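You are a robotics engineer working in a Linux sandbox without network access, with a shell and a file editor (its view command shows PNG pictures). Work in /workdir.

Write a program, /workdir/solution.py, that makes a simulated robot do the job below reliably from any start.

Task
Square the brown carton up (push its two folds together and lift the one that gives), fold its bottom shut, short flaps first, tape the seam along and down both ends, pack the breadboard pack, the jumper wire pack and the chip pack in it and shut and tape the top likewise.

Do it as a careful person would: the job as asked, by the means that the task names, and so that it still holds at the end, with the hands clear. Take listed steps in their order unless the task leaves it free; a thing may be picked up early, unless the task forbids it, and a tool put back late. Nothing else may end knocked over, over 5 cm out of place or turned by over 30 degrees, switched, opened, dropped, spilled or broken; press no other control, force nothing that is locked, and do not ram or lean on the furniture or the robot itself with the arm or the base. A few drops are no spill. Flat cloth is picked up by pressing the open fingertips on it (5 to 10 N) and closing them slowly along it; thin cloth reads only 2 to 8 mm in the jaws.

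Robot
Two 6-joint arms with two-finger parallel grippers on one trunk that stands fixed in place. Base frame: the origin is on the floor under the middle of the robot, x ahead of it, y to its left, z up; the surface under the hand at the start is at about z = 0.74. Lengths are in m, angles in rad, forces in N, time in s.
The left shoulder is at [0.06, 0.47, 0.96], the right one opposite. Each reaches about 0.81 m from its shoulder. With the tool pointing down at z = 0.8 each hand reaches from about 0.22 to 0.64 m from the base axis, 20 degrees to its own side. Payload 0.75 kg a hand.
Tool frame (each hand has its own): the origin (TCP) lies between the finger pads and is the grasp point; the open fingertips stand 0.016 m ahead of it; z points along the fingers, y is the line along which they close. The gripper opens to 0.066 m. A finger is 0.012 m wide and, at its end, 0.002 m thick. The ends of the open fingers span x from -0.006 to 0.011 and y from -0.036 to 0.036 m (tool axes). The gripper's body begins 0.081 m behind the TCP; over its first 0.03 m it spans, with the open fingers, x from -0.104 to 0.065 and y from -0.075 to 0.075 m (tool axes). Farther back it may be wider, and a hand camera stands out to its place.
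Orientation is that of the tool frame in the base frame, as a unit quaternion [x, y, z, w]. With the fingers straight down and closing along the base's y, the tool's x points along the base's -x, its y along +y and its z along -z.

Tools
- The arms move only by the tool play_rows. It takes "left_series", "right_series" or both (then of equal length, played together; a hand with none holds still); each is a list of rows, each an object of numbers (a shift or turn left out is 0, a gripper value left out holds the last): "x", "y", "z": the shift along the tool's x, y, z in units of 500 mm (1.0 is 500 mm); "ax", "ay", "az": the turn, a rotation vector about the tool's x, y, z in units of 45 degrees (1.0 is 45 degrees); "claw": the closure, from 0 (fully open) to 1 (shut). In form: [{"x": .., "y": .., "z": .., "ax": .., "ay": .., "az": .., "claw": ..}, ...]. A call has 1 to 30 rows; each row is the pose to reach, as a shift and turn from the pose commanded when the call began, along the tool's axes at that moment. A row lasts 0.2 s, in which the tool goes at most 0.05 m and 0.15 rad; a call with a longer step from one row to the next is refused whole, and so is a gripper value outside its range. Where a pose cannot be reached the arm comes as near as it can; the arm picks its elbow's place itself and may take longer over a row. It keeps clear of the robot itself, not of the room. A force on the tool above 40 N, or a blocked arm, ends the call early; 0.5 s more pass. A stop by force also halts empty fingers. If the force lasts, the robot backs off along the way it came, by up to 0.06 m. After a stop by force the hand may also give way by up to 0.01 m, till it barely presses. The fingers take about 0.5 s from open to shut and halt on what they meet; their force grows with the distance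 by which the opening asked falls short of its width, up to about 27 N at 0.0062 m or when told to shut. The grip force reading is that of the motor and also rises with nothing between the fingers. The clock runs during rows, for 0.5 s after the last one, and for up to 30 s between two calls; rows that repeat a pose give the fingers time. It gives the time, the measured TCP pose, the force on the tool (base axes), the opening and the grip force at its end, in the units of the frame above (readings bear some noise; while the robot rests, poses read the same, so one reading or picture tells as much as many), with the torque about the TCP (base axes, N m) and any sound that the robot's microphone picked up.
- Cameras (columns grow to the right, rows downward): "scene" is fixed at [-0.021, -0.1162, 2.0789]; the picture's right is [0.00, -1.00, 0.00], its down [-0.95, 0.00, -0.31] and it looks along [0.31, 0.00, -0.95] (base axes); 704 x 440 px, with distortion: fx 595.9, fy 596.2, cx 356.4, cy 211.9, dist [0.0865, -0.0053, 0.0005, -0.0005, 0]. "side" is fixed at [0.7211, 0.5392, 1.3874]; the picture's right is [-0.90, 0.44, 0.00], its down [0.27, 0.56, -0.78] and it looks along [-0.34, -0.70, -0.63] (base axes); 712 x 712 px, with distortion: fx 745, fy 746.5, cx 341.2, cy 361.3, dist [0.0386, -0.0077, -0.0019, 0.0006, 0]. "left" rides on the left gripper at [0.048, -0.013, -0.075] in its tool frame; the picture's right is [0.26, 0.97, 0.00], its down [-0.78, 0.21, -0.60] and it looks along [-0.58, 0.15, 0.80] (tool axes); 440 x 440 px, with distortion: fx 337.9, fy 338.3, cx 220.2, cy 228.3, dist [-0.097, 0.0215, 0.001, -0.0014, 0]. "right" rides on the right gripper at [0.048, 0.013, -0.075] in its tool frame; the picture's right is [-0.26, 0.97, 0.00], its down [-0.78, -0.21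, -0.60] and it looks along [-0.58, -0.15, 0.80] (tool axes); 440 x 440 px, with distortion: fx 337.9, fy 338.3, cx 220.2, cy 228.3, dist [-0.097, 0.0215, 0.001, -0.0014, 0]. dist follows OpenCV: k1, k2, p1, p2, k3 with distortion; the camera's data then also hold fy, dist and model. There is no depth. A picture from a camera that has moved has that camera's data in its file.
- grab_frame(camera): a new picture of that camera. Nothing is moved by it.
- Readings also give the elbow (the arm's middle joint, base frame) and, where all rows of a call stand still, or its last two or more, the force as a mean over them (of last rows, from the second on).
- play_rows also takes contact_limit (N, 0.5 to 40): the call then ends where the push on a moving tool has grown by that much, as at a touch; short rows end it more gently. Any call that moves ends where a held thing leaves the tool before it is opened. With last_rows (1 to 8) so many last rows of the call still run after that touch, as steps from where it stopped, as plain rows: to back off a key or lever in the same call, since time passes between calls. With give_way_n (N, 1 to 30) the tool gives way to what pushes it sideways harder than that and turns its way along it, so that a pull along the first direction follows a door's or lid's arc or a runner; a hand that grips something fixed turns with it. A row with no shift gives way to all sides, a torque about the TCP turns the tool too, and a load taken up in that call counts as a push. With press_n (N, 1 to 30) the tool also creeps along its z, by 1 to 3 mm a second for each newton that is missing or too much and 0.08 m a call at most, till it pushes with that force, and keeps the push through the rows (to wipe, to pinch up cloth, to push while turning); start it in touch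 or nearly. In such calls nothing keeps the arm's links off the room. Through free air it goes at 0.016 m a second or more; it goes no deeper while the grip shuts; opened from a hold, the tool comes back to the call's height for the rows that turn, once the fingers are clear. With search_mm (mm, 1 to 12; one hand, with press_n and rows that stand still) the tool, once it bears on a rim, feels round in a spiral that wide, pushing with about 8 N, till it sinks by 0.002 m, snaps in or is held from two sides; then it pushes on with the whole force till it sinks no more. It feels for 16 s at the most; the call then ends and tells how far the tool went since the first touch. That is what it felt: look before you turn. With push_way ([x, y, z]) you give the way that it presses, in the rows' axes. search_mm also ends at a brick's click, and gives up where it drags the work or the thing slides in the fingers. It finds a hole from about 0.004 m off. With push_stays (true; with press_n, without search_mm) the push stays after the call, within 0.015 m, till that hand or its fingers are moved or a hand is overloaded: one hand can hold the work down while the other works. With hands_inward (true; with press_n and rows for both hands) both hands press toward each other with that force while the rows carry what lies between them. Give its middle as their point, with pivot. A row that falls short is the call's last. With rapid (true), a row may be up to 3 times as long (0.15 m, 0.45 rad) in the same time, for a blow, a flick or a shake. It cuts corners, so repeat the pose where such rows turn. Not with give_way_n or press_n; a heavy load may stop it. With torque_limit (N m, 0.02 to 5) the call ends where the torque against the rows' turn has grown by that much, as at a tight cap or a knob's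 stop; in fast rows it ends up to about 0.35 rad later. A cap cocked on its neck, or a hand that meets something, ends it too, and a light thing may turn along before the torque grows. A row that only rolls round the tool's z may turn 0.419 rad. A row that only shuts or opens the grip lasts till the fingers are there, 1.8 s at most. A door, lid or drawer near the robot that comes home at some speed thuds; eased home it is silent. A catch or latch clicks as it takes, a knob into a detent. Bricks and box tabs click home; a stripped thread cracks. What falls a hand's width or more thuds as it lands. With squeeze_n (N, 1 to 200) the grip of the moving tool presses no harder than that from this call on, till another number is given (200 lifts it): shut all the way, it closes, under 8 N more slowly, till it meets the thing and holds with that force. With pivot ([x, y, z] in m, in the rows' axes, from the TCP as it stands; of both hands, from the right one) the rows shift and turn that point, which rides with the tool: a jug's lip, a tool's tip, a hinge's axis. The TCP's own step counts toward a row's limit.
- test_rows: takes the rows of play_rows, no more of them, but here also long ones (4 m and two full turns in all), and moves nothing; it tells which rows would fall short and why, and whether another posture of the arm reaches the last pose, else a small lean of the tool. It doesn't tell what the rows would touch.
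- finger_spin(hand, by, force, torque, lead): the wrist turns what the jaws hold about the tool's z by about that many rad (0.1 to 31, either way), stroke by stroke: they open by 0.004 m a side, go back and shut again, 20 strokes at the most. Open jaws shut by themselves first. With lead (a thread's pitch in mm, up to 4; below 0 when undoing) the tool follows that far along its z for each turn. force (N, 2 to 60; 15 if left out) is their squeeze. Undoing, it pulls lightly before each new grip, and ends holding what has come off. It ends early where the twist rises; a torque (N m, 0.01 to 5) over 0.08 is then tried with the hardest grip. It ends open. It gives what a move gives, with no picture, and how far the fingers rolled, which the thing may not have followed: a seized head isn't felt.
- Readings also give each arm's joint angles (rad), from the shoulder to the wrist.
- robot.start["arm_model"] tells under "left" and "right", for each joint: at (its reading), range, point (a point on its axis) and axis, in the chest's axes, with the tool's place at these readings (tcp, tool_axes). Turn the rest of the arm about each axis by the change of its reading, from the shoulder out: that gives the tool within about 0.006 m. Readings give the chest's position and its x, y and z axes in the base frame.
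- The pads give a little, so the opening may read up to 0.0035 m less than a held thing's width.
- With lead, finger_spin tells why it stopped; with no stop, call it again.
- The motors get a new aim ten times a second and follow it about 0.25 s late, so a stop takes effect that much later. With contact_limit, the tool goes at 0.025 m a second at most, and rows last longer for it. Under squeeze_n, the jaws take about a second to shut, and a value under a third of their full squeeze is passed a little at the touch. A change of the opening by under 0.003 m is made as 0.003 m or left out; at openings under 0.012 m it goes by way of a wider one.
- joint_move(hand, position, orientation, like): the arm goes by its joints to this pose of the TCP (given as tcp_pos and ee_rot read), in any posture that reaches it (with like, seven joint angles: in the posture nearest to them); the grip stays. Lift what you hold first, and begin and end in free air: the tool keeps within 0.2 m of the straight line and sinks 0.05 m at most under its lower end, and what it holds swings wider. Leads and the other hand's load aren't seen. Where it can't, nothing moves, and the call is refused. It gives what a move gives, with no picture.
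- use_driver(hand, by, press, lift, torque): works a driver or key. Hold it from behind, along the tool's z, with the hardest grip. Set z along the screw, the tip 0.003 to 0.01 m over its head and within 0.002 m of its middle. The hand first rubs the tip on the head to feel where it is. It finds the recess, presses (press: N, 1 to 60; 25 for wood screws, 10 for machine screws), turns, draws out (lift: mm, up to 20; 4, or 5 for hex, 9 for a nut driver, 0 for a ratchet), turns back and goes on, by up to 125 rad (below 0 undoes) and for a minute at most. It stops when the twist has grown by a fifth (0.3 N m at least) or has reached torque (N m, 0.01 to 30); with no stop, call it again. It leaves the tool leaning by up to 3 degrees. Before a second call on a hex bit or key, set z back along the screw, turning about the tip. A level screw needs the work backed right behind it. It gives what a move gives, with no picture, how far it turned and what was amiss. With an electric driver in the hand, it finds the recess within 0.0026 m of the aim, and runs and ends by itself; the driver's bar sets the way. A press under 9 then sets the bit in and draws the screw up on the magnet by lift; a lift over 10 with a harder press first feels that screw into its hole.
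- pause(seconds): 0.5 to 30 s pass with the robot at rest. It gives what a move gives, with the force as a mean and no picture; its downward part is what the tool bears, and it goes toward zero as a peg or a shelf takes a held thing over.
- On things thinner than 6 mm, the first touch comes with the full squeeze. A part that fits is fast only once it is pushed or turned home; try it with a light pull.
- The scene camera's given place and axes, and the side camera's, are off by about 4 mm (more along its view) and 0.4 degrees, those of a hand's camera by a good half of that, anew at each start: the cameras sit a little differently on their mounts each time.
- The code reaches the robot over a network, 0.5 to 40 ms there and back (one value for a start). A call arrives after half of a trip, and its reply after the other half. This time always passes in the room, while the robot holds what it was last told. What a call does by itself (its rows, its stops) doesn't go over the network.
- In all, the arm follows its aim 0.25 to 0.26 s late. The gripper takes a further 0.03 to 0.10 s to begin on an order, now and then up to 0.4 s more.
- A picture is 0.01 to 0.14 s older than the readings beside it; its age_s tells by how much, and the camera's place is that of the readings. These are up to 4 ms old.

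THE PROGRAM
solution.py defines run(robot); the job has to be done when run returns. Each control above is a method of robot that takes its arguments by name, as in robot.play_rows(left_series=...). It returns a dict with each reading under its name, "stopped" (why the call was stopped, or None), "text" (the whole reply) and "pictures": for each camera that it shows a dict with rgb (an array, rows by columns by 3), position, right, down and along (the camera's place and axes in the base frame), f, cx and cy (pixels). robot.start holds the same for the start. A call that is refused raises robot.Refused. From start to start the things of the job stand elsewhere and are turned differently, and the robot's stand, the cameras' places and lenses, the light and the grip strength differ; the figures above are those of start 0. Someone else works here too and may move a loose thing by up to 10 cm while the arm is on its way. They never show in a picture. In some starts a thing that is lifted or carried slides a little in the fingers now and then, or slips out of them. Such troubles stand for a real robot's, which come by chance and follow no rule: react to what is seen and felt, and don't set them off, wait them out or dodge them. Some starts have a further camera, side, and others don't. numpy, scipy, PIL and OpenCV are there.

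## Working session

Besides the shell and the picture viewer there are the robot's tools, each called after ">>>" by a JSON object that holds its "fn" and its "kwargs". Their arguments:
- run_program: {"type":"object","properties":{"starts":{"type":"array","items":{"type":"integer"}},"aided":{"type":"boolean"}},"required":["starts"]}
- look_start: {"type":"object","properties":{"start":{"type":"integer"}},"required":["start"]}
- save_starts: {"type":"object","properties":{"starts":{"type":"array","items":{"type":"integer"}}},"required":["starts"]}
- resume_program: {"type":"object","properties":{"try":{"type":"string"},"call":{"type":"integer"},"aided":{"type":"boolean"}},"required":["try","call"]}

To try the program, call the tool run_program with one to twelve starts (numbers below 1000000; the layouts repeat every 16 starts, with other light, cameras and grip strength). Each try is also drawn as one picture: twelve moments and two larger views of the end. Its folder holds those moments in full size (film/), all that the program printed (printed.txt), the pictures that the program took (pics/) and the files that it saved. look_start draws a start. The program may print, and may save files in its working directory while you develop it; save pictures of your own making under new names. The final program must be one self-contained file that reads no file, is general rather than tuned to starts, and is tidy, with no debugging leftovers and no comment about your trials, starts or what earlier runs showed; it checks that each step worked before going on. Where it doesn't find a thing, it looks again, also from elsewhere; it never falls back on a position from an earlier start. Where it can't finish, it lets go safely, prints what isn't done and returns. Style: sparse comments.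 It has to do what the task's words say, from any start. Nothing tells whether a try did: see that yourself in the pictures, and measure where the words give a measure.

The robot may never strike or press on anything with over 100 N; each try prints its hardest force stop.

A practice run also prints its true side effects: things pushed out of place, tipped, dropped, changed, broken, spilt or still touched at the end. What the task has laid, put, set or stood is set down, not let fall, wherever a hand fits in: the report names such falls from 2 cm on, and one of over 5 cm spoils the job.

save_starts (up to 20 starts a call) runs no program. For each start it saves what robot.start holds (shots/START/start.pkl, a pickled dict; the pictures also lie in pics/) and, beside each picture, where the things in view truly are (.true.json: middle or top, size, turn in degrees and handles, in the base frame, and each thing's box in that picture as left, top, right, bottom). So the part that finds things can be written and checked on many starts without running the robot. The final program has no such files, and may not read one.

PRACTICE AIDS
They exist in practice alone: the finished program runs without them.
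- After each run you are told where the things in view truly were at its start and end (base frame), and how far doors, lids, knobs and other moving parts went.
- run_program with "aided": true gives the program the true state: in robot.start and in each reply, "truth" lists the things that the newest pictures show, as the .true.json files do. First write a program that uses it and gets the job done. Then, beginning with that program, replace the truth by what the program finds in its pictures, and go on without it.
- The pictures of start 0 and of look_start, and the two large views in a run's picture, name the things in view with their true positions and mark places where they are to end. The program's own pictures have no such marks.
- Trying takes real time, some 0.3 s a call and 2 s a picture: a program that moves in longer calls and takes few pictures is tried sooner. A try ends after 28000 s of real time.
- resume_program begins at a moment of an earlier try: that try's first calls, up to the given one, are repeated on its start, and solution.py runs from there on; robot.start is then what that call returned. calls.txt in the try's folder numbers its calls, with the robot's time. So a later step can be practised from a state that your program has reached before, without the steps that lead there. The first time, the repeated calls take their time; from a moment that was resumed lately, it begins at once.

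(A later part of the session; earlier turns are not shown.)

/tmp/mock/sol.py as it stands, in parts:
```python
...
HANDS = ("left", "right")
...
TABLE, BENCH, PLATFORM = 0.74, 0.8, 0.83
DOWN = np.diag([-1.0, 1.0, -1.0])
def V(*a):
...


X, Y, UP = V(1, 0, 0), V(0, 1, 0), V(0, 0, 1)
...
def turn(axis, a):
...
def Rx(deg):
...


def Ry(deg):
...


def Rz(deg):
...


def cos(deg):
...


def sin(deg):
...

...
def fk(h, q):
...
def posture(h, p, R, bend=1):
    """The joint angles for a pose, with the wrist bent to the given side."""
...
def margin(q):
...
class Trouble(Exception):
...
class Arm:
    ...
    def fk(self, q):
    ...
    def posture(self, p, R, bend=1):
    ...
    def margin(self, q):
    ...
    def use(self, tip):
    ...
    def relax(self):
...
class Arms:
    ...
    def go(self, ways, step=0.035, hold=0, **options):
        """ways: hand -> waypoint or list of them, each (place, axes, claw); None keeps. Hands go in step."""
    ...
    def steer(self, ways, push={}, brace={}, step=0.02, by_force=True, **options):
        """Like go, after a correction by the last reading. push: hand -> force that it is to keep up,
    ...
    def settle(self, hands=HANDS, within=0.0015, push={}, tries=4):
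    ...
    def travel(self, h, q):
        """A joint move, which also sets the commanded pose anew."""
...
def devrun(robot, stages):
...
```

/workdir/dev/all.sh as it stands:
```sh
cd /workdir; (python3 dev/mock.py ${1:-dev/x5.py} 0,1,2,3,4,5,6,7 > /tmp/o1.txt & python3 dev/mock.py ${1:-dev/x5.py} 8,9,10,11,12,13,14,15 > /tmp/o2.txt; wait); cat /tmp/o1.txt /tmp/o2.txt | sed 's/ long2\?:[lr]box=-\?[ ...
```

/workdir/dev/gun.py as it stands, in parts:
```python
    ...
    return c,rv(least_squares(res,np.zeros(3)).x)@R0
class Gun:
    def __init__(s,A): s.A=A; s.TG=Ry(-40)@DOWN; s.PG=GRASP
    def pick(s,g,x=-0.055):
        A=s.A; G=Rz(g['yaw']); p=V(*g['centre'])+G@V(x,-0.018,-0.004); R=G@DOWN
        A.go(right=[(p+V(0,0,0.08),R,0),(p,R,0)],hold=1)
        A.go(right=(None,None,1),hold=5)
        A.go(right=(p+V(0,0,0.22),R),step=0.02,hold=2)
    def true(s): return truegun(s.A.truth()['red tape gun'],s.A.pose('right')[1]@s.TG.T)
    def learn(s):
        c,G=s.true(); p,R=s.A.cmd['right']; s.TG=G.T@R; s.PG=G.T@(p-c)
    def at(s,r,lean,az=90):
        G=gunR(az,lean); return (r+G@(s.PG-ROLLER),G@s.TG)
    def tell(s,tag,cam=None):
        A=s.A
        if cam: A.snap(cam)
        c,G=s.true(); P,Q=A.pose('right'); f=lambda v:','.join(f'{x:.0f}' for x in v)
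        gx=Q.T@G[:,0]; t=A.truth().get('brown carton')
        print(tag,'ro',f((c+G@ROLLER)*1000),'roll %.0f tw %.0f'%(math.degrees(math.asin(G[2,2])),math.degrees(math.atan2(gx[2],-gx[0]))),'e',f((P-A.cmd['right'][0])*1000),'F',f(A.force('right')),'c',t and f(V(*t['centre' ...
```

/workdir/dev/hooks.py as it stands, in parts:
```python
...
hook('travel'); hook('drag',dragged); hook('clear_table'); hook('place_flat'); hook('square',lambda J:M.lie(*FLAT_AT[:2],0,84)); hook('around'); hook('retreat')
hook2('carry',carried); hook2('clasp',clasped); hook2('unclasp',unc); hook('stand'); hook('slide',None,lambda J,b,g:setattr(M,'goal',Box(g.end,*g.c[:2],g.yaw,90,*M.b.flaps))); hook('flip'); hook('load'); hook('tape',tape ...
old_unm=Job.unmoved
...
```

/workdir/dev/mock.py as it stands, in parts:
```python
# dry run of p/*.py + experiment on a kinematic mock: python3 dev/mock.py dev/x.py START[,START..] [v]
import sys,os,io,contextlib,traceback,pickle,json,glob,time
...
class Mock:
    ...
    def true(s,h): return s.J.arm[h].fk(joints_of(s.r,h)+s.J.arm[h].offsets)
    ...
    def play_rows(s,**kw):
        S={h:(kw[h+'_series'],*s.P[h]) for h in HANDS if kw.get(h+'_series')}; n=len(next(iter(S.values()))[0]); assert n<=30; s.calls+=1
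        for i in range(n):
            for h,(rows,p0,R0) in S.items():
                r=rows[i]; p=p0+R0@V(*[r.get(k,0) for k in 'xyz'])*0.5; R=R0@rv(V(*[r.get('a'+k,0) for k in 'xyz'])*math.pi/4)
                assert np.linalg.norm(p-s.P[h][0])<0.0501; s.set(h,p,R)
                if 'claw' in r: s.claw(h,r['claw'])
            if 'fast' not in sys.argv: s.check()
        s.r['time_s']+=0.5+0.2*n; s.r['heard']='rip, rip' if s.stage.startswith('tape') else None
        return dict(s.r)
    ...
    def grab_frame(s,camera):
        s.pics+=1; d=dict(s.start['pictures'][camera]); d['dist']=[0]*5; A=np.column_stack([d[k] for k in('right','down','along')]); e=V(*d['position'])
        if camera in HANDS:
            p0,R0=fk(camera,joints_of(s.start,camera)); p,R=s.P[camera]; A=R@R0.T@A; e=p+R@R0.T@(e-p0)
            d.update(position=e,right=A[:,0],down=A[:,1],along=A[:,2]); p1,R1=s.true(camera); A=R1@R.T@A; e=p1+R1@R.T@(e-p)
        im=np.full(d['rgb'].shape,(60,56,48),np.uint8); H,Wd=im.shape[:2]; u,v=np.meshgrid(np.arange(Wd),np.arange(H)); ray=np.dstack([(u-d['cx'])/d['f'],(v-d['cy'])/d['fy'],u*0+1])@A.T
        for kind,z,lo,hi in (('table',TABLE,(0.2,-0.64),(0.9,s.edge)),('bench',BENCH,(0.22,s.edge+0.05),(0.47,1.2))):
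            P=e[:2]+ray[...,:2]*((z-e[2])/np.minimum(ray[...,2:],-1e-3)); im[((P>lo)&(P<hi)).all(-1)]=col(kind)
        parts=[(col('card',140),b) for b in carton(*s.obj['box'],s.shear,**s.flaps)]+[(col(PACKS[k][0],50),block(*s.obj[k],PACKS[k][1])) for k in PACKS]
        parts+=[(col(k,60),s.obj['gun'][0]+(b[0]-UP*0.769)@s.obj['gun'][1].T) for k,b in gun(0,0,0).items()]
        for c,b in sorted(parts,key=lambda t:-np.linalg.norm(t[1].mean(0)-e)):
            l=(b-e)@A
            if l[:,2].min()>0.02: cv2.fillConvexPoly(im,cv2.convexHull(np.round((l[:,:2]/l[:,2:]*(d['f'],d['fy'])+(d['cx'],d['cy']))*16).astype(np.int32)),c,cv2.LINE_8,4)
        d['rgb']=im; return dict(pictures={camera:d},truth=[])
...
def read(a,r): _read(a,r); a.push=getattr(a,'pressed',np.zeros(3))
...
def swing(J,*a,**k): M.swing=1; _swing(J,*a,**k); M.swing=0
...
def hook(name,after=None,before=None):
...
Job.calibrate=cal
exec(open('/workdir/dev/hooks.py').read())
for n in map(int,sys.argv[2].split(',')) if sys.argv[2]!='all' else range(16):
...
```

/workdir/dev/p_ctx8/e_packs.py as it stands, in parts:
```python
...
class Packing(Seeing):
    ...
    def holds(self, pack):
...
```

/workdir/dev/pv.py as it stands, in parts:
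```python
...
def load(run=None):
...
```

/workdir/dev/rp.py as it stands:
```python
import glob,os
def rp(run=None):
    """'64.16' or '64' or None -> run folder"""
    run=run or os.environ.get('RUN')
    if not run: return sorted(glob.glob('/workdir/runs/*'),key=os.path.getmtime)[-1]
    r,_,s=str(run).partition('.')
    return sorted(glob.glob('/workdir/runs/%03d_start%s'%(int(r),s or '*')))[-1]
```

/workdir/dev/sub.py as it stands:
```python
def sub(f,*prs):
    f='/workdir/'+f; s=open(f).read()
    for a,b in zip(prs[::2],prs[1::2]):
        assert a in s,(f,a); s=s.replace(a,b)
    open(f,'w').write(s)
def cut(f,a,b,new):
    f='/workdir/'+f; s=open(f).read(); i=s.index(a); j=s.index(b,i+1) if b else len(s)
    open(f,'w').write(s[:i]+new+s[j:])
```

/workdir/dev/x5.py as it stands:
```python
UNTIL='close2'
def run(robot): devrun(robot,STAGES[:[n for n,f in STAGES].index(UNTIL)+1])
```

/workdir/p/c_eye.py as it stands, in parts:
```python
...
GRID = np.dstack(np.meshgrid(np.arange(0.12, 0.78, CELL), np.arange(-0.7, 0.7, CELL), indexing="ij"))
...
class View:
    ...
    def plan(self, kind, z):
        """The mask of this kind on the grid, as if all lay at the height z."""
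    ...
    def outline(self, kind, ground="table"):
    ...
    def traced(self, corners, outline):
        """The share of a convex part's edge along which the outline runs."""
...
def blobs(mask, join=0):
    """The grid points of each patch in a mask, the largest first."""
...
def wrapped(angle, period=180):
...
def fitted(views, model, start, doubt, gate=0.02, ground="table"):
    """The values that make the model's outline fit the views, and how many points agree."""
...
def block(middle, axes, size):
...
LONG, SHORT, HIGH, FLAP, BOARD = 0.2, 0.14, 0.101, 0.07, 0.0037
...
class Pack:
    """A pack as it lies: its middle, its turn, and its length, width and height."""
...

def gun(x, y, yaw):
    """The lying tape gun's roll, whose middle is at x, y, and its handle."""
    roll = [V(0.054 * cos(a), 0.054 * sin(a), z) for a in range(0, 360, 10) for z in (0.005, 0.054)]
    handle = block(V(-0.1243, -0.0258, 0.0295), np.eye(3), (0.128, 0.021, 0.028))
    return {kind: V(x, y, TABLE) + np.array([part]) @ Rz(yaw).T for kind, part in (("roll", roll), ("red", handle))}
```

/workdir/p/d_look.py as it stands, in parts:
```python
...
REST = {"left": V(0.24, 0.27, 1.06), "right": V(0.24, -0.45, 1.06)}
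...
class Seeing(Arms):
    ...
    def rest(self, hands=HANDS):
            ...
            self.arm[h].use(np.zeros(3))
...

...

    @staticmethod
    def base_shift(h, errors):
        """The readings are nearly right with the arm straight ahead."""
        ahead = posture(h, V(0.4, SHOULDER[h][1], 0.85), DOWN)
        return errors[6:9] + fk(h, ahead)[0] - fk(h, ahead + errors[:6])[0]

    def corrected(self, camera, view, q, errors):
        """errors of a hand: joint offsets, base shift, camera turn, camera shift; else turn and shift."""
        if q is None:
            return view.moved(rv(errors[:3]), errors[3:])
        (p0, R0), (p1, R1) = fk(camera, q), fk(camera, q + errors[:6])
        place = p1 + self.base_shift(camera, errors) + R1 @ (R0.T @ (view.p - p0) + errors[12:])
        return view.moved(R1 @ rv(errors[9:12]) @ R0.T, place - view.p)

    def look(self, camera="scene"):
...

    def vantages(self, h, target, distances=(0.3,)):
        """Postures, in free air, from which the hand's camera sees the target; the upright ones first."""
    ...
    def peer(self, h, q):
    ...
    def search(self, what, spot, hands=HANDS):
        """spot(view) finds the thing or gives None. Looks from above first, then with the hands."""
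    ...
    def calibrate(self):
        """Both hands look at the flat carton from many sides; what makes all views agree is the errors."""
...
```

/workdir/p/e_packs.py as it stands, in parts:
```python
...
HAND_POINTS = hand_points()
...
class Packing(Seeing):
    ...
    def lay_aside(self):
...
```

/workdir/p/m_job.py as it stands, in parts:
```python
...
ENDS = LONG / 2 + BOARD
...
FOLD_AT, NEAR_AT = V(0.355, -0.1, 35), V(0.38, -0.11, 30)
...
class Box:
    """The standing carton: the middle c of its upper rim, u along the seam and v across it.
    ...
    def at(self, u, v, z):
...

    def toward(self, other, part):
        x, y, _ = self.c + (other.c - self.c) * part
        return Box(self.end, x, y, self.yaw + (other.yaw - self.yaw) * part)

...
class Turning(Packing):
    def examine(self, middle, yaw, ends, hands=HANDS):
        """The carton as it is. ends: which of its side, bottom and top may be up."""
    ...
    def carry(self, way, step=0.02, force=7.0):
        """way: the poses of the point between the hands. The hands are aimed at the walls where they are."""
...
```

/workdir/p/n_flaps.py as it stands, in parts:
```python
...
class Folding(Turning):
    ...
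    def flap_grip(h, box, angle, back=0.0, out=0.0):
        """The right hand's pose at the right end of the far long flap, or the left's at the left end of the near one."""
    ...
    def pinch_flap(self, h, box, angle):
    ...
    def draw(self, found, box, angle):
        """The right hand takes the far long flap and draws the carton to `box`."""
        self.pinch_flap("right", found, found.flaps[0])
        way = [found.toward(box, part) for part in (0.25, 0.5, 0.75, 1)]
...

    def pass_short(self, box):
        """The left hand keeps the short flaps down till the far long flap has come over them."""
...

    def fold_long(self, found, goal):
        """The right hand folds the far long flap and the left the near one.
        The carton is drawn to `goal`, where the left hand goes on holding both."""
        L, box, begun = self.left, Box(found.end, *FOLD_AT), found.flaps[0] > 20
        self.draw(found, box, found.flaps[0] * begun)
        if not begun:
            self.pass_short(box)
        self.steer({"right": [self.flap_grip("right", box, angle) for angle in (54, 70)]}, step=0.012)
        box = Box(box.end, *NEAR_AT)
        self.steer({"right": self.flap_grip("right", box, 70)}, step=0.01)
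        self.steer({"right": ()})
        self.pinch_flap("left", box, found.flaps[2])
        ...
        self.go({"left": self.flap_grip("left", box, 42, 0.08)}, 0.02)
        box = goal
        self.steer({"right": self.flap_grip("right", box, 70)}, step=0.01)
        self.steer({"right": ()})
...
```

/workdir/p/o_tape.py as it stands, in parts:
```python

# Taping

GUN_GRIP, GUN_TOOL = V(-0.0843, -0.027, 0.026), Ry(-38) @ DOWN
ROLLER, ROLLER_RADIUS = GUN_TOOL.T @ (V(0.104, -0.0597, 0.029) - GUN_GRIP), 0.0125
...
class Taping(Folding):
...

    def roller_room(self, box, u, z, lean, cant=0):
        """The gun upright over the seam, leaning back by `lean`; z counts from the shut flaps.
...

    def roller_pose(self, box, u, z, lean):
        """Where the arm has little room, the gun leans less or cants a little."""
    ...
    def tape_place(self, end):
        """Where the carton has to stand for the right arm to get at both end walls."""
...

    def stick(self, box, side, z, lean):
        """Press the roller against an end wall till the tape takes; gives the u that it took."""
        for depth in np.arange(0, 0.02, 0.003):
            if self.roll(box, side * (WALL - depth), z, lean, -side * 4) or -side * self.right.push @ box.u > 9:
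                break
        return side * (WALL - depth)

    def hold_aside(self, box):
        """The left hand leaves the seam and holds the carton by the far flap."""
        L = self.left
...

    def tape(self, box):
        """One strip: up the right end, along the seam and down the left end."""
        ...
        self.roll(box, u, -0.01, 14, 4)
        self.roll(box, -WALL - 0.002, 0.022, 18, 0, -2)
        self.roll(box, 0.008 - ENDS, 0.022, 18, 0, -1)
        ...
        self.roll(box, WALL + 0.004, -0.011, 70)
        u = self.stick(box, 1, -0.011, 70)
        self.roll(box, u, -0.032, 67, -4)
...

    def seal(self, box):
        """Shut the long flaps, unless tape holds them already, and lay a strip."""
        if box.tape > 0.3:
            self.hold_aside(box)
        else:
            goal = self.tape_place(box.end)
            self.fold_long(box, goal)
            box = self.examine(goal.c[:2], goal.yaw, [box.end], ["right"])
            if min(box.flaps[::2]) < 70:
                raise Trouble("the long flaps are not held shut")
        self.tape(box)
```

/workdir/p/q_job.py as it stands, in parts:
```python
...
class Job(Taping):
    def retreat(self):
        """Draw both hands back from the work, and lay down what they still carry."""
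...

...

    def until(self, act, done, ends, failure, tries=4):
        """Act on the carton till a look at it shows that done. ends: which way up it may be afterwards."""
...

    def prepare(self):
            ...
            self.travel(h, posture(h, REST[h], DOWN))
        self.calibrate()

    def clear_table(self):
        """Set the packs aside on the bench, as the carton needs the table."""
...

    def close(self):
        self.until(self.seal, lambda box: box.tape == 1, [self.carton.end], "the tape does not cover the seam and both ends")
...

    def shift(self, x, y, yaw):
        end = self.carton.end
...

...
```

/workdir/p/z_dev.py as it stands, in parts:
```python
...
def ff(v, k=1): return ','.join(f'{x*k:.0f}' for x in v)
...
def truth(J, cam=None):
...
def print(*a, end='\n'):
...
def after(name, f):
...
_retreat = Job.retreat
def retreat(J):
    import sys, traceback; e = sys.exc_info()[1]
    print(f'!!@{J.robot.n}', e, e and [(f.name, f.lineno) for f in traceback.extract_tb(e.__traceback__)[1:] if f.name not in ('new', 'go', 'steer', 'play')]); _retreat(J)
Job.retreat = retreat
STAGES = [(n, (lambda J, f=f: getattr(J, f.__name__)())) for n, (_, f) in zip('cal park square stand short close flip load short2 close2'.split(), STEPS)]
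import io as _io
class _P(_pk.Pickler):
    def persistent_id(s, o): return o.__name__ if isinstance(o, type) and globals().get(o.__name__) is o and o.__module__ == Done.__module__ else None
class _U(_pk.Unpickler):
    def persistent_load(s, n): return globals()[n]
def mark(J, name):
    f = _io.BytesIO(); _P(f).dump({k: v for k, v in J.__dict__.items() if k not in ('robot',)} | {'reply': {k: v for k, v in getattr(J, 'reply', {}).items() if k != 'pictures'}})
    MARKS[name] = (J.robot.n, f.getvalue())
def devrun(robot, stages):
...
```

```bash
cd /workdir; RUN=64.16 python3 dev/lg.py lrc 289 308 | cut -c1-230
```

```text
289 |l 238,268,1062 e -2,-2,2 r -1,-1,2 P -1,2,0 w66 |r 442,-226,986 e 3,-4,3 r 1,1,-0 P 3,1,-1 w66 |281,-157,861 y-57 t90 bbf=53 fbf=53 lbf=88 lw=88 rbf=88 
291 |l 238,269,1062 e -2,-1,2 r -1,-1,2 P -2,1,0 w66 |r 426,-161,957 e 3,-1,3 r 1,1,-0 P -1,-1,-0 w66 |281,-157,861 y-57 t90 bbf=53 fbf=53 lbf=88 lw=88 rbf=88 
292 |l 238,269,1062 e -2,-1,2 r -1,-1,2 P -2,1,-1 w66 |r 427,-160,961 e 4,-0,7 r 2,0,-0 P -1,-2,-3 w3 |288,-159,862 y-55 t90 bbf=37 fbf=52 lbf=88 lw=89 rbf=87 
293 |l 238,269,1062 e -2,-1,2 r -1,-1,2 P -2,2,0 w66 |r 441,-143,962 e 6,-5,6 r 1,1,-0 P 3,2,-1 w2 |298,-147,870 y-54 t93 bbf=38 fbf=52 lbf=88 lw=89 rbf=86 
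294 |l 238,269,1062 e -2,-1,2 r -1,-1,2 P -2,2,1 w66 |r 440,-142,961 e 6,-4,7 r 2,0,-0 P -2,2,-4 w2 |298,-147,871 y-54 t94 bbf=39 fbf=52 lbf=88 lw=89 rbf=87 
295 |l 238,269,1062 e -2,-1,2 r -1,-1,2 P -0,1,-1 w66 |r 425,-152,936 e 7,-3,6 r 2,1,-1 P 0,1,-5 w2 |298,-142,864 y-55 t91 bbf=72 btf=5 fbf=52 lbf=88 lw=89 rbf=89 
296 |l 238,269,1062 e -2,-1,2 r -1,-1,2 P -1,1,-0 w66 |r 439,-162,935 e -0,3,6 r 2,1,1 P 3,-1,-6 w2 |311,-143,867 y-58 t91 bbf=73 btf=5 fbf=52 lbf=88 lw=89 rbf=89 
297 |l 238,269,1062 e -2,-1,2 r -1,-1,2 P -2,2,0 w66 |r 441,-163,935 e 2,2,6 r 2,1,0 P 3,-3,-8 w2 |313,-142,869 y-59 t92 bbf=73 btf=5 fbf=52 lbf=88 lw=89 rbf=89 
298 |l 288,7,950 e -9,-1,2 r -1,2,-1 P 0,0,-0 w66 |r 441,-163,935 e 2,2,6 r 2,1,0 P 2,-2,-9 w2 |313,-142,869 y-59 t92 bbf=73 btf=5 fbf=52 lbf=88 lw=89 rbf=89 
299 |l 316,-52,940 e -1,5,1 r -1,2,0 P 7,-18,-4 w66 |r 468,-196,935 e 28,-32,5 r 2,1,-5 P -3,12,-11 w3 |341,-180,861 y-56 t90 bbf=71 btf=4 fbf=50 lbf=88 lw=88 rbf=89 
300 |l 304,-64,944 e -13,-7,6 r -2,1,-1 P 1,-2,-0 w0 |r 455,-178,934 e 16,-14,5 r 2,-1,-3 P -2,2,-9 w3 |327,-170,861 y-51 t90 bbf=72 btf=2 fbf=48 lbf=88 lw=87 rbf=89 
301 |l 304,-65,945 e -13,-7,6 r -2,1,-1 P 1,-1,-1 w0 |r 459,-177,946 e 10,-3,16 r 3,-1,-1 P 3,1,-8 w28 |328,-170,862 y-51 t90 bbf=53 btf=3 fbf=48 lbf=88 lw=87 rbf=89 
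302 |l 304,-65,945 e -13,-7,6 r -2,1,-1 P 0,-2,-1 w0 |r 455,-222,943 e 6,-4,5 r 2,-0,-1 P -4,-1,-1 w29 |323,-197,877 y-56 t90 bbf=56 fbf=48 ftf=4 lbf=88 lw=87 rbf=89 
303 |l 304,-65,945 e -13,-7,6 r -2,1,-1 P 0,-2,-1 w0 |r 455,-222,989 e 6,-4,1 r 1,1,-0 P -0,-0,2 w29 |329,-195,864 y-56 t90 bbf=45 fbf=48 lbf=88 lw=87 rbf=88 
304 |l 304,-65,945 e -13,-7,6 r -2,1,-1 P 0,-2,-1 w0 |r 454,-223,1040 e 5,-4,2 r 1,1,-0 P 0,0,1 w29 |327,-194,861 y-57 t90 bbf=45 fbf=47 lbf=88 lw=87 rbf=88 
305 |l 292,-22,945 e -8,-1,-1 r -1,2,-0 P -1,3,2 w0 |r 453,-223,1041 e 4,-4,3 r 1,1,0 P -0,-0,0 w29 |327,-194,861 y-57 t90 bbf=45 fbf=47 lbf=88 lw=87 rbf=88 
306 |l 291,-22,997 e -8,-1,1 r -1,1,-1 P 1,0,2 w0 |r 453,-223,1042 e 5,-4,4 r 1,0,0 P 1,-0,3 w29 |327,-194,861 y-57 t90 bbf=45 fbf=47 lbf=88 lw=87 rbf=88 
307 |l 292,-22,1048 e -7,-1,1 r -1,2,-1 P -1,0,2 w0 |r 453,-223,1042 e 5,-4,4 r 1,0,0 P -0,-0,2 w29 |327,-194,861 y-57 t90 bbf=45 fbf=47 lbf=88 lw=87 rbf=88 
308 |l 292,-22,1049 e -7,-1,2 r -1,1,-1 P -1,1,2 w0 |r 241,-448,1058 e -207,-229,20 r -78,-10,15 P -2,1,-1 w29 |327,-194,861 y-57 t90 bbf=45 fbf=47 lbf=88 lw=87 rbf=88 
```

```bash
cd /workdir; cp -r p dev/p_ctx9; python3 - <<'E'
exec(open('dev/sub.py').read())
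cut('p/c_eye.py','def gun(x, y, yaw):',None,'''class Gun:
    """The lying tape gun: the middle c of its roll and the way its nose points. side is -1 if it lies the wrong way up."""

    def __init__(self, x, y, yaw, side=1):
        self.c, self.yaw, self.side, self.W = V(x, y, TABLE), yaw, side, Rz(yaw)

    def model(self):
        roll = [V(0.054 * cos(a), 0.054 * sin(a), z) for a in range(0, 360, 10) for z in (0.005, 0.054)]
        handle = block(V(-0.1243, -0.0258 * self.side, 0.0295), np.eye(3), (0.128, 0.021, 0.028))
        return {kind: self.c + np.array([part]) @ self.W.T for kind, part in (("roll", roll), ("red", handle))}

    def refitted(self, views, doubt=0.01):
        pose, agree = fitted(views, lambda *pose: Gun(*pose, self.side).model(), (*self.c[:2], self.yaw), (doubt, doubt, 500 * doubt))
        return Gun(*pose, self.side), agree

    def grip(self, back=0.0843, pitch=-38, lean=0, spin=0):
        """The TCP's pose on the handle."""
        return self.c + self.W @ V(-back, -0.027 * self.side, 0.026), self.W @ Rx(lean) @ Ry(pitch) @ DOWN @ Rz(spin)

    def apart(self, other):
        return np.linalg.norm(other.c - self.c), wrapped(other.yaw - self.yaw, 360)

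    def toward(self, other, part):
        """On the way to the other pose, the shift comes before the turn."""
        yaw = self.yaw + self.apart(other)[1] * part ** 2
        start, end = (gun.c - gun.W[:, 0] * 0.037 for gun in (self, other))
        x, y, _ = start + (end - start) * part * (2 - part) + Rz(yaw)[:, 0] * 0.037
        return Gun(x, y, yaw, self.side)
''')
cut('p/d_look.py','    @staticmethod\n    def spot_gun','    @staticmethod\n    def spot_pack','''    @staticmethod
    def spot_gun(view):
        best, found, red = 0.7, None, GRID[view.plan("red", TABLE + 0.04)]
        for points, side in product(blobs(view.plan("roll", TABLE + 0.05) & (GRID[..., 0] < 0.66), 2)[:3], (1, -1)):
            if len(points) > 700:
                (x, y), _ = cv2.minEnclosingCircle(points[np.linalg.norm(points - np.median(points, 0), axis=1) < 0.07].astype(np.float32))
                covered = lambda yaw: (np.abs((red - (x, y)) @ Rz(yaw)[:2, :2] + (0.125, 0.026 * side)) < (0.06, 0.015)).all(1).sum()
                gun = Gun(x, y, max(range(-180, 180, 5), key=covered), side).refitted([view], 0.02)[0]
                shares = [view.traced(parts[0], view.outline(kind)) for kind, parts in gun.model().items()]
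                if min(shares) > 0.2 and sum(shares) > best:
                    best, found = sum(shares), gun
        return found

''')
cut('p/o_tape.py','\n\n# Taping','    def roller_room','''

# Handling the tape gun

GUN_TOOL = Ry(-38) @ DOWN
ROLLER, ROLLER_RADIUS = GUN_TOOL.T @ V(0.1883, -0.0327, 0.003), 0.0125
GUN_WEIGHT, GUN_HIGH, GUN_AT = UP * 4.5, (V(0.38, -0.42, 1.06), Rz(20) @ GUN_TOOL), Gun(0.46, -0.46, 10)


class GunHandling(Folding):
    gun_home, gun_taken = None, False

    def find_gun(self):
        gun = self.search("tape gun", self.spot_gun, ["right"])
        x, y, z = gun.c - gun.W[:, 0] * 0.04
        for q in self.vantages("right", V(np.clip(x, 0.3, 0.55), max(y, -0.5), z), (0.3, 0.26))[:1]:
            self.peer("right", q)
            closer, agree = gun.refitted([self.look("right")], 0.005)
            if agree > 60:
                return closer
        return gun

    def followed(self, poses, bend):
        """As many of the poses as the right hand can pass through, clear of the wall, the platform and the carton."""
        R, box, last = self.right, self.carton, None
        carton = Pack("carton", box.c, box.yaw, V(SHORT, LONG, 0) + 0.02 + UP * 2 * (box.c[2] - TABLE) * 0)
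        for k, (p, axes) in enumerate(poses):
            q, points = R.posture(p, axes, bend), p + HAND_POINTS @ axes.T
            x, y, z = points[HAND_POINTS[:, 2] < -0.05].T
            if (R.margin(q) < 0.06 or abs(q[4]) < 0.22 or q[2] < 0.5 or (k and np.abs(q - last).max() > 0.8)
                    or y.min() < self.table_edge - 0.015 or (z < np.where(x < 0.195, PLATFORM, TABLE) + 0.01).any() or box.holds(points, 0.01).any()):
                return poses[:k]
            last = q
        return poses

    def over_gun(self, gun, height):
        """The hand pitches up as far as needed to keep the wrist from going straight."""
        p, R = gun.grip()
        for pitch in np.arange(0, 1 + 400 * height):
            q = self.right.posture(p + UP * height, R @ Ry(-pitch))
            if q is None or q[4] > 0.35:
                break
        return p + UP * height, R @ Ry(-pitch)

    def can_take(self, gun):
        return gun.side > 0 and len(self.followed([self.over_gun(gun, height) for height in (0.045, 0.03, 0.012, 0)], -1)) == 4

    def gun_spot(self):
        return self.gun_home if self.gun_home and self.can_take(self.gun_home) else GUN_AT

    def shut_on_gun(self, gun, **options):
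        self.go({"right": (None, None, 1)}, hold=5, **options)
        if not 0.018 < self.right.width < 0.036:
            raise Trouble("the fingers missed the tape gun")
        self.gun_home = self.gun_home or gun

    def take_gun(self):
        gun = self.find_gun()
        for _ in range(5):
            if self.can_take(gun):
                break
            self.move_gun(gun, self.gun_spot())
            gun = self.find_gun()
        self.swing({"right": GUN_HIGH})
        self.swing({"right": (*self.over_gun(gun, 0.045), 0)}, bend=-1)
        again, agree = gun.refitted([self.look(), self.look("right")])
        if agree < 30 or gun.apart(again)[0] > 0.006:
            raise Trouble("the tape gun has been moved")
        self.steer({"right": self.over_gun(gun, 0.012)})
        self.steer({"right": self.over_gun(gun, 0)}, step=0.006)
        self.settle(["right"], 0.001)
        self.shut_on_gun(gun)
        self.gun_taken = True
        self.steer({"right": self.over_gun(gun, 0.045)}, brace={"right": GUN_WEIGHT})
        self.swing({"right": GUN_HIGH})
        self.right.use(ROLLER)

    def holds_gun(self):
        self.gun_taken &= self.right.width > 0.004
        return self.gun_taken

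    def return_gun(self):
        spot = self.gun_spot()
        self.right.use(np.zeros(3))
        self.swing({"right": GUN_HIGH})
        self.swing({"right": self.over_gun(spot, 0.045)}, bend=-1)
        self.steer({"right": self.over_gun(spot, 0.015)}, brace={"right": GUN_WEIGHT})
        self.steer({"right": self.over_gun(spot, 0.001)}, brace={"right": GUN_WEIGHT}, step=0.008)
        self.gun_taken = False
        self.go({"right": (None, None, 0)}, hold=3)
        self.go({"right": self.over_gun(spot, 0.045)})
        self.rest(["right"])

    def move_gun(self, gun, goal):
        """Draw the lying gun toward the goal, as far as one grasp allows."""
        if abs(gun.apart(goal)[1]) > 60:
            goal = GUN_AT
        ways = []
        for lean, pitch, spin, bend in product((0, 15, -15, 30, -30), (-10, 10, -38, -55), (0, 180), (1, -1)):
            poses = [gun.toward(goal, part).grip(0.105, pitch, lean, spin) for part in np.linspace(0, 1, 13)]
            p, R = poses[0]
            ways.append((self.followed([(p + UP * 0.04 - R[:, 2] * 0.04, R), (p + UP * 0.04, R)] + poses, bend), bend))
        poses, bend = max(ways, key=lambda way: len(way[0]))
        if len(poses) < 5:
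            raise Trouble("the tape gun is out of reach")
        self.swing({"right": (*poses[0], 0.25)}, bend=bend)
        for pose in poses[1:3]:
            self.steer({"right": pose}, step=0.01)
        self.shut_on_gun(gun)
        self.go({"right": [(p + UP * 0.002, R) for p, R in poses[3:]]}, 0.012)
        self.steer({"right": ()})
        self.go({"right": (None, None, 0.25)}, hold=3)
        self.go({"right": (self.right.at + UP * 0.04,)}, 0.015)
        self.rest(["right"])


# Taping

WALL = ENDS + ROLLER_RADIUS


class Taping(GunHandling):
''')
sub('p/o_tape.py','''        carton = Pack("carton", box.c, box.yaw, V(SHORT, LONG, 0) + 0.02 + UP * 2 * (box.c[2] - TABLE) * 0)
''','')
sub('p/m_job.py','''    def toward(self, other, part):
        x, y, _''','''    def holds(self, points, room=0.0):
        """Which points lie within its walls and under its rim."""
        v, u, z = ((points - self.c) @ self.W).T
        return (np.abs(v) < SHORT / 2 + room) & (np.abs(u) < LONG / 2 + room) & (z < room)

    def toward(self, other, part):
        x, y, _''')
cut('p/o_tape.py','    def stick(self','    def hold_aside','''    def stick(self, box, side, z, lean):
        """Press the roller against an end wall till the tape takes; gives the u for that, or None."""
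        for depth in np.arange(0, 0.02, 0.003):
            if self.roll(box, side * (WALL - depth), z, lean, -side * 4):
                return side * (WALL - depth)
            if -side * self.right.push @ box.u > 12:
                break

''')
cut('p/o_tape.py','    def tape(self, box):','        self.roll(box, -WALL - 0.002, 0.022','''    def start_strip(self, box):
        """Fetch the gun and run the tape up the right end."""
        self.take_gun()
        ready = self.roller_pose(box, -WALL - 0.045, 0.05, 30)
        self.swing({"right": ready})
        self.roll(box, -WALL - 0.03, -0.049, 18, step=0.02)
        self.roll(box, -WALL - 0.008, -0.048, 11)
        u = self.stick(box, -1, -0.048, 10)
        if u is None:
            self.roll(box, -WALL - 0.03, -0.04, 18)
            self.go({"right": ready})
            raise Trouble("the tape does not take")
        for z, lean in ((-0.046, 10), (-0.029, 12), (-0.01, 14)):
            self.roll(box, max(u + 0.004, 0.006 - WALL), z, lean, 5)
        return True

    def end_strip(self, box):
        """Run the tape along the seam and down the left end, cut it, and put the gun back."""
        L = self.left
''')
sub('p/o_tape.py','u = self.stick(box, 1, -0.011, 70)','u = self.stick(box, 1, -0.011, 70) or WALL - 0.006')
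cut('p/o_tape.py','\n    def seal(self, box):',None,'')
cut('p/q_job.py','    def retreat(self):','    def until','''    def retreat(self, hands=HANDS):
        """Draw the hands back from the work, and lay down what they still carry."""
        loaded = {h: holds() for h, holds in (("right", self.holds_gun), ("left", self.holds_pack)) if h in hands}
        for h in loaded:
            a = self.arm[h]
            a.relax()
            a.R = a.axes
            with suppress(Trouble):
                if not loaded[h] and 0.001 < a.width < 0.06:
                    self.go({h: (None, None, max(0.0, 0.6 - a.width / 0.066))}, hold=3)
                self.go({h: (a.at + 0.045 * (UP if a.R[2, 2] < -0.77 else -a.R[:, 2]),)}, 0.012)
                while a.at[2] < 1.0:
                    self.go({h: (a.at + UP * 0.05,)}, 0.02)
        for h in loaded:
            a = self.arm[h]
            a.use(np.zeros(3))
            self.travel(h, a.posture(*(GUN_HIGH if h == "right" and loaded[h] else (REST[h], DOWN))))
        if loaded.get("left"):
            self.lay_aside()
        if loaded.get("right"):
            self.return_gun()
        self.carried = None
        self.rest(hands)

    def attempt(self, act, *arguments, hands=HANDS):
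        try:
            return act(*arguments)
        except (Trouble, self.robot.Refused) as trouble:
            print(f"Trying again: {trouble}.")
        try:
            self.retreat(hands)
        except (Trouble, self.robot.Refused):
            self.retreat(hands)

''')
cut('p/q_job.py','    def close(self):','    def shift','''    def seal(self, box):
        """Shut the long flaps, unless tape holds them already, and lay one strip."""
        if box.tape > 0.3:
            self.hold_aside(box)
        else:
            goal = self.tape_place(box.end)
            self.fold_long(box, goal)
            self.carton = box = self.examine(goal.c[:2], goal.yaw, [box.end], ["right"])
            if min(box.flaps[::2]) < 70:
                raise Trouble("the long flaps are not held shut")
        for _ in range(5):
            if self.attempt(self.start_strip, box, hands=["right"]):
                return self.end_strip(box)
        raise Trouble("the strip could not be begun")

    def close(self):
        self.gun_home = None
        self.until(self.seal, lambda box: box.tape == 1, [self.carton.end], "the tape does not cover the seam and both ends", 5)
        for _ in range(6):
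            gun = self.find_gun()
            far, turned = gun.apart(self.gun_home)
            if far < 0.02 and abs(turned) < 10 and gun.side > 0:
                return self.rest()
            self.attempt(self.move_gun, gun, self.gun_home)
        raise Trouble("the tape gun is not back in its place")

''')
sub('p/q_job.py','''        self.calibrate()
''','''        self.calibrate()
        self.table_edge = min(-0.62, np.percentile(GRID[self.look().plan("table", TABLE)][:, 1], 0.2))
''')
cut('p/n_flaps.py','        L, box, begun = self.left','        box = goal\n','''        L, box, begun = self.left, Box(found.end, *FOLD_AT), found.flaps[0] > 20
        self.draw(found, box, 38 * begun)
        if not begun:
            self.pass_short(box)
        self.steer({"right": [self.flap_grip("right", box, angle) for angle in (54, 70)]}, step=0.012)
        if found.flaps[2] < 22:
            self.crease_near(Box(box.end, *NEAR_AT))
''')
sub('p/n_flaps.py','self.pinch_flap("right", found, found.flaps[0])','self.pinch_flap("right", found, angle)','''    def fold_long(''','''    def crease_near(self, box):
        """With the far flap in the right hand, the left creases the near one so that it stays leaning in."""
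        self.steer({"right": self.flap_grip("right", box, 70)}, step=0.01)
        self.steer({"right": ()})
        self.pinch_flap("left", box, 0)
        for angle in (25, 50, 72):
            self.steer({"left": self.flap_grip("left", box, angle)}, step=0.012)
        self.go({"left": self.flap_grip("left", box, 42)}, 0.02)
        self.go({"left": (None, None, 0.5)}, hold=3)
        self.go({"left": self.flap_grip("left", box, 42, 0.08)}, 0.02)

    def fold_long(''')
sub('p/z_dev.py','def retreat(J):','def retreat(J, *a):','_retreat(J)\n','_retreat(J, *a)\n')
sub('p/z_dev.py','''    import sys, traceback; e = sys.exc_info()[1]
    print(f'!!@{J.robot.n}', e, e and''','''    import sys, traceback; e = sys.exc_info()[1] or sys.last_value
    print(f'!!@{J.robot.n}', str(e)[:70], e and''')
sub('p/z_dev.py','Job.retreat = retreat\n','''Job.retreat = retreat
def _init(e, *a): import sys; Exception.__init__(e, *a); sys.last_value = e
Trouble.__init__ = _init
import sys; sys.last_value = None
def _gun(J, g, *a):
    t = truth(J).get('red tape gun'); e = ''
    if t: e = f"true {ff(t['centre'], 1e3)} y{t['yaw']:.0f} t{t['tilt']} err {ff((g.c - g.W @ V(.0367, .0113 * g.side, 0) - t['centre'])[:2], 1e3)}"
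    print(f'<gun@{J.robot.n}>', ff(g.c[:2], 1e3), f'y{g.yaw:.0f} s{g.side}', e)
after('find_gun', _gun)
''')
sub('dev/mock.py','for k,b in gun(0,0,0).items()','for k,b in Gun(0,0,0).model().items()',"s.stage.startswith('tape')","s.stage.endswith('strip')")
sub('dev/hooks.py',"hook('tape',taped)","hook('start_strip'); hook('end_strip',taped); hook('move_gun')")
E
grep -n "def grip" -A3 p/c_eye.py | head -5; cat > /tmp/a.py <<'E'
exec(open('dev/pv.py').read())
L,J=load('64.16'); J.table_edge=-0.63; J.carton=Box('top',0.33,-0.16,30)
for yaw in (-60,-30,-15,0,15,30,45,60):
    print('yaw',yaw,end=': ')
    print(' '.join(''.join('#' if J.can_take(Gun(x,y,yaw)) else '.' for x in np.arange(0.3,0.66,0.025)) for y in (-0.58,-0.52,-0.46,-0.4,-0.34)))
import json
for n in range(16):
    T={}
    for f in glob.glob(f'/workdir/shots/{n}/pics/*.true.json'): T.update({t['name']:t for t in json.load(open(f))['things']})
    s=pickle.load(open(f'/workdir/shots/{n}/start.pkl','rb')); v=View(s['pictures']['scene'])
    J.table_edge=min(-0.62, np.percentile(GRID[v.plan("table", TABLE)][:, 1], 0.2))
    g=T.get('red tape gun')
    if g: G=Gun(*(V(*g['centre'])+Rz(g['yaw'])@V(.0367,.0113,0))[:2],g['yaw']); print(n,'%.3f'%J.table_edge,J.can_take(G),end='; ')
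E
python3 /tmp/a.py
```

```text
229:    def grip(self, back=0.0843, pitch=-38, lean=0, spin=0):
230-        """The TCP's pose on the handle."""
231-        return self.c + self.W @ V(-back, -0.027 * self.side, 0.026), self.W @ Rx(lean) @ Ry(pitch) @ DOWN @ Rz(spin)
232-
yaw -60: ...############ ...############ ....########### .........###### ............###
yaw -30: ....########### ....########### ....########### ....#...####### ............###
yaw -15: ............... ....########... ....##########. ....########### ...........####
yaw 0: ............... ....########... ....########... ....########... ....#...#####..
yaw 15: ............... ............... ....########### ....#########.. ....########...
yaw 30: ............... ............... ...############ ...############ ...############
yaw 45: ............... ............... ............... ...############ ...############
yaw 60: ............... ............... ............... .############## .##############
0 -0.628 True; 1 -0.684 True; 2 -0.670 True; 4 -0.626 True; 5 -0.632 True; 6 -0.630 True; 7 -0.686 True; 9 -0.632 True; 10 -0.624 True; 11 -0.620 True; 12 -0.630 True; 13 -0.676 True; 14 -0.640 True; 15 -0.678 True; 
```

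```bash
cd /workdir; python3 - <<'E'
exec(open('dev/sub.py').read())
cut('p/o_tape.py','        R, box, last = self.right','    def over_gun','''        R, last = self.right, None
        for k, (p, axes) in enumerate(poses):
            q, points = R.posture(p, axes, bend), p + HAND_POINTS @ axes.T
            x, y, z = points[HAND_POINTS[:, 2] < -0.05].T
            easy = R.margin(q) > 0.06 and q[2] > 0.5 and abs(q[3]) < 2.2 and abs(q[4]) > 0.22 and (not k or np.abs(q - last).max() < 0.8)
            clear = y.min() > self.table_edge - 0.015 and (z > np.where(x < 0.195, PLATFORM, TABLE) + 0.01).all()
            if not (easy and clear) or self.carton.holds(points, 0.01).any():
                return poses[:k]
            last = q
        return poses

''')
E
time sh dev/all.sh
```

```text
0 t=734  Not 340,-120 33 Not 330,-160 27 end_strip:hands=10@246 load2:lbox=-2@364 end_strip2:hands=11@509
1 t=740  Not 340,-150 33 Not 330,-160 31 clear_table:ljump=-60@40 end_strip:hands=10@249 load2:lbox=-2@370 end_strip2:hands=14@512
2 t=727  Not 340,-150 28 Not 330,-160 27 end_strip:hands=10@237 load2:lbox=-2@355 end_strip2:hands=11@500
3 t=732  Not 340,-150 28 Not 330,-160 27 end_strip:hands=10@237 load2:lbox=-2@355 end_strip2:hands=11@500
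4 t=709  Not 340,-140 36 Not 340,-160 33 end_strip:hands=10@237 flip:rgun=4@315 load2:lbox=-2@356 end_strip2:hands=11@500
5 t=723  Not 330,-160 31 Not 330,-160 31 end_strip:hands=10@237 load2:lbox=-2@357 end_strip2:hands=11@500
6 t=730  Not 340,-120 34 Not 330,-160 28 clear_table:lplatform=-6@44 end_strip:hands=10@246 load2:lbox=-2@367 end_strip2:hands=11@509
7 t=718  Not 340,-140 36 Not 340,-160 33 end_strip:hands=10@237 load2:lbox=-2@356 end_strip2:hands=11@500
8 t=739  Not 340,-150 33 Not 330,-160 31 end_strip:hands=10@255 load2:lbox=-2@374 end_strip2:hands=11@518
9 t=724  Not 340,-150 28 Not 330,-160 27 end_strip:hands=10@237 load2:lbox=-2@355 end_strip2:hands=11@500
10 t=715  Not 340,-120 34 Not 330,-160 28 clear_table:lplatform=7@19 end_strip:hands=10@237 load2:lbox=-2@357 end_strip2:hands=11@500
11 t=704  Not 340,-120 34 Not 330,-160 28 clear_table:lplatform=6@32 square:rgun=-0@70 end_strip:hands=10@237 flip:rgun=3@291 load2:lbox=-2@356 end_strip2:llean=-4@496 end_strip2:hands=11@500
12 t=727  Not 340,-150 33 Not 330,-160 31 end_strip:hands=10@246 load2:lbox=-2@365 end_strip2:hands=14@509
13 t=791  Not 330,-160 31 Not 330,-160 31 end_strip:hands=12@249 load2:lbox=-2@380
14 t=715  Not 340,-150 28 Not 330,-160 27 end_strip:hands=10@237 load2:lbox=-2@358 end_strip2:hands=11@500
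15 t=812  Not 340,-150 33 Not 330,-160 31 clear_table:lplatform=8@20 end_strip:hands=12@260 load2:lbox=-2@393
real	5m14.994s
user	10m6.401s
sys	0m14.548s
```

```bash
cd /workdir; cat > dev/x6.py <<'E'
def drops(J):
    J.table_edge=-0.628; box=J.carton=Box('bottom',.346,-.119,33,90,90,90,90,90); J.gun_home=None
    ready=J.roller_pose(box,-WALL-0.045,0.05,30)
    for k,part in enumerate((0,0.5,0,1,0.25,0.75,0,1)):
        for _ in range(4):
            if J.attempt(lambda: J.take_gun() or True, hands=['right']): break
        else: raise Done
        R=J.right; q0=R.goal; q1=R.posture(ready[0]-ready[1]@ROLLER,ready[1]); R.use(np.zeros(3))
        try:
            J.swing({'right':R.fk(q0+(q1-q0)*part)})
            J.go({'right':(None,None,0)},hold=6)
        except Trouble as e: print('slip',e)
        J.gun_taken=False; J.rest(['right']); t=truth(J,'scene').get('red tape gun')
        print('NOTE drop',part,t and (t['centre'],t['yaw'],t['tilt']))
        if t and t['tilt']>20: raise Done
def run(robot): devrun(robot,[('drops',drops)])
E
./mk dev/x6.py 64.16 257 drops
```

```text
resume 064_start16 257
```

>>> {"fn": "resume_program", "kwargs": {"try": "064_start16", "call": 257, "aided": true}}

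```text
start 16: the program ran to its end; ended at 430 s after 59 calls; force stops 0; side effects: kit carton back bottom is still touched; kit carton front bottom is still touched; picture: runs/065_start16/film.png
truly, at the start (base frame, m): brown carton middle [0.324, -0.124, 0.742], turned -102.0 degrees; breadboard pack middle [0.595, 0.119, 0.75], turned -38.0 degrees; brown carton inside top [0.28, -0.115, 0.813], turned -102.0 degrees; jumper wire pack middle [0.418, 0.076, 0.753], turned 91.0 degrees; chip pack middle [0.516, -0.049, 0.752], turned 68.0 degrees; brown carton back top flap middle [0.379, -0.279, 0.751], turned to 0.0 degrees (shut 90.0, open 0.0); brown carton back wall middle [0.295, -0.261, 0.751], turned to 178.0 degrees (shut 90.0, open 0.0); brown carton front top flap middle [0.408, -0.142, 0.742], turned to 0.0 degrees (shut 90.0, open 0.0); red tape gun middle [0.428, -0.483, 0.769], turned 2.0 degrees; brown carton left top flap middle [0.411, -0.112, 0.748], turned to 0.0 degrees (shut 90.0, open 0.0); brown carton back bottom flap middle [0.21, -0.243, 0.751], turned to 0.0 degrees (shut 90.0, open 0.0); brown carton left bottom flap middle [0.25, -0.077, 0.748], turned to 0.0 degrees (shut 90.0, open 0.0); brown carton left wall middle [0.33, -0.094, 0.748], turned to 2.0 degrees (shut 90.0, open 0.0); brown carton front bottom flap middle [0.24, -0.106, 0.742], turned to 0.0 degrees (shut 90.0, open 0.0); carton leaflet middle [0.781, -0.237, 0.873], turned -96.0 degrees
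truly, at the end (base frame, m): brown carton middle [0.289, -0.158, 0.861], turned -54.0 degrees; breadboard pack middle [0.373, 0.563, 0.81], turned 0.0 degrees; brown carton inside top [0.347, -0.117, 0.906], turned -54.0 degrees; jumper wire pack middle [0.375, 0.476, 0.813], turned -180.0 degrees; chip pack middle [0.375, 0.391, 0.812], turned -180.0 degrees; brown carton left bottom flap middle [0.309, -0.066, 0.909], turned to 89.3 degrees (shut 90.0, open 0.0); brown carton front bottom flap middle [0.317, -0.138, 0.921], turned to 75.6 degrees (shut 90.0, open 0.0); brown carton back bottom flap middle [0.38, -0.101, 0.918], turned to 80.4 degrees (shut 90.0, open 0.0); brown carton left wall middle [0.29, -0.036, 0.861], turned to 87.2 degrees (shut 90.0, open 0.0); brown carton right bottom flap middle [0.389, -0.172, 0.909], turned to 89.4 degrees (shut 90.0, open 0.0); brown carton back wall middle [0.409, -0.08, 0.861], turned to 92.8 degrees (shut 90.0, open 0.0); brown carton left top flap middle [0.29, -0.036, 0.779], turned to 0.0 degrees (shut 90.0, open 0.0); brown carton right wall middle [0.408, -0.202, 0.861], turned to 87.2 degrees (shut 90.0, open 0.0); brown carton front top flap middle [0.289, -0.158, 0.775], turned to 0.1 degrees (shut 90.0, open 0.0); brown carton back top flap middle [0.408, -0.081, 0.775], turned to 2.5 degrees (shut 90.0, open 0.0); brown carton right top flap middle [0.408, -0.202, 0.779], turned to 0.0 degrees (shut 90.0, open 0.0)
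truly, parts that move: brown carton back top flap turns from 90 (shut) to 0 (open) degrees: 0 at the start, -0.6 to 4.4 on the way, 2.5 at the end; brown carton back wall turns from 90 (shut) to 0 (open) degrees: 178 at the start, 45 to 178 on the way, 92.8 at the end; brown carton front top flap turns from 90 (shut) to 0 (open) degrees: 0 at the start, -2.6 to 7.1 on the way, 0.1 at the end; brown carton left top flap turns from 90 (shut) to 0 (open) degrees: 0 at the start, 0 to 0 on the way, 0 at the end; brown carton back bottom flap turns from 90 (shut) to 0 (open) degrees: 0 at the start, -0.3 to 90.3 on the way, 80.4 at the end; brown carton left bottom flap turns from 90 (shut) to 0 (open) degrees: 0 at the start, 0 to 130.7 on the way, 89.3 at the end; brown carton left wall turns from 90 (shut) to 0 (open) degrees: 2 at the start, 2 to 135 on the way, 87.2 at the end; brown carton front bottom flap turns from 90 (shut) to 0 (open) degrees: 0 at the start, -1 to 90.3 on the way, 75.6 at the end
!!@270 a move was stopped: stopped in row 6 (right hand): the held thing left [('<lambda>', 1823), ('take_gun', 1426), ('swing', 370)]
!!@285 the tape gun is not to be seen [('<lambda>', 1823), ('take_gun', 1409), ('find_gun', 1365), ('search', 728)]
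!!@299 the tape gun is not to be seen [('<lambda>', 1823), ('take_gun', 1409), ('find_gun', 1365), ('search', 728)]
!!@313 the tape gun is not to be seen [('<lambda>', 1823), ('take_gun', 1409), ('find_gun', 1365), ('search', 728)]
```

```bash
cd /workdir; cat runs/065_start16/dev.txt | cut -c1-200 | head; python3 dev/last.py 440 3 scene:-1:300,0,400 right:-1 right:-2
```

```text
== drops 257
<gun@260> 465,-472 y2 s1 true 428,-483,769 y2 t0 err 1,-1
STOP@270 stopped in row 6 (right hand): the held thing left the tool; the comma
Trying again: a move was stopped: stopped in row 6 (right hand): the held thing left the tool; the commanded pose is now the measured one.
!!@270 a move was stopped: stopped in row 6 (right hand): the held thing left [('<lambda>', 1823), ('take_gun', 1426), ('swing', 370)]
Trying again: the tape gun is not to be seen.
!!@285 the tape gun is not to be seen [('<lambda>', 1823), ('take_gun', 1409), ('find_gun', 1365), ('search', 728)]
Trying again: the tape gun is not to be seen.
!!@299 the tape gun is not to be seen [('<lambda>', 1823), ('take_gun', 1409), ('find_gun', 1365), ('search', 728)]
Trying again: the tape gun is not to be seen.
```

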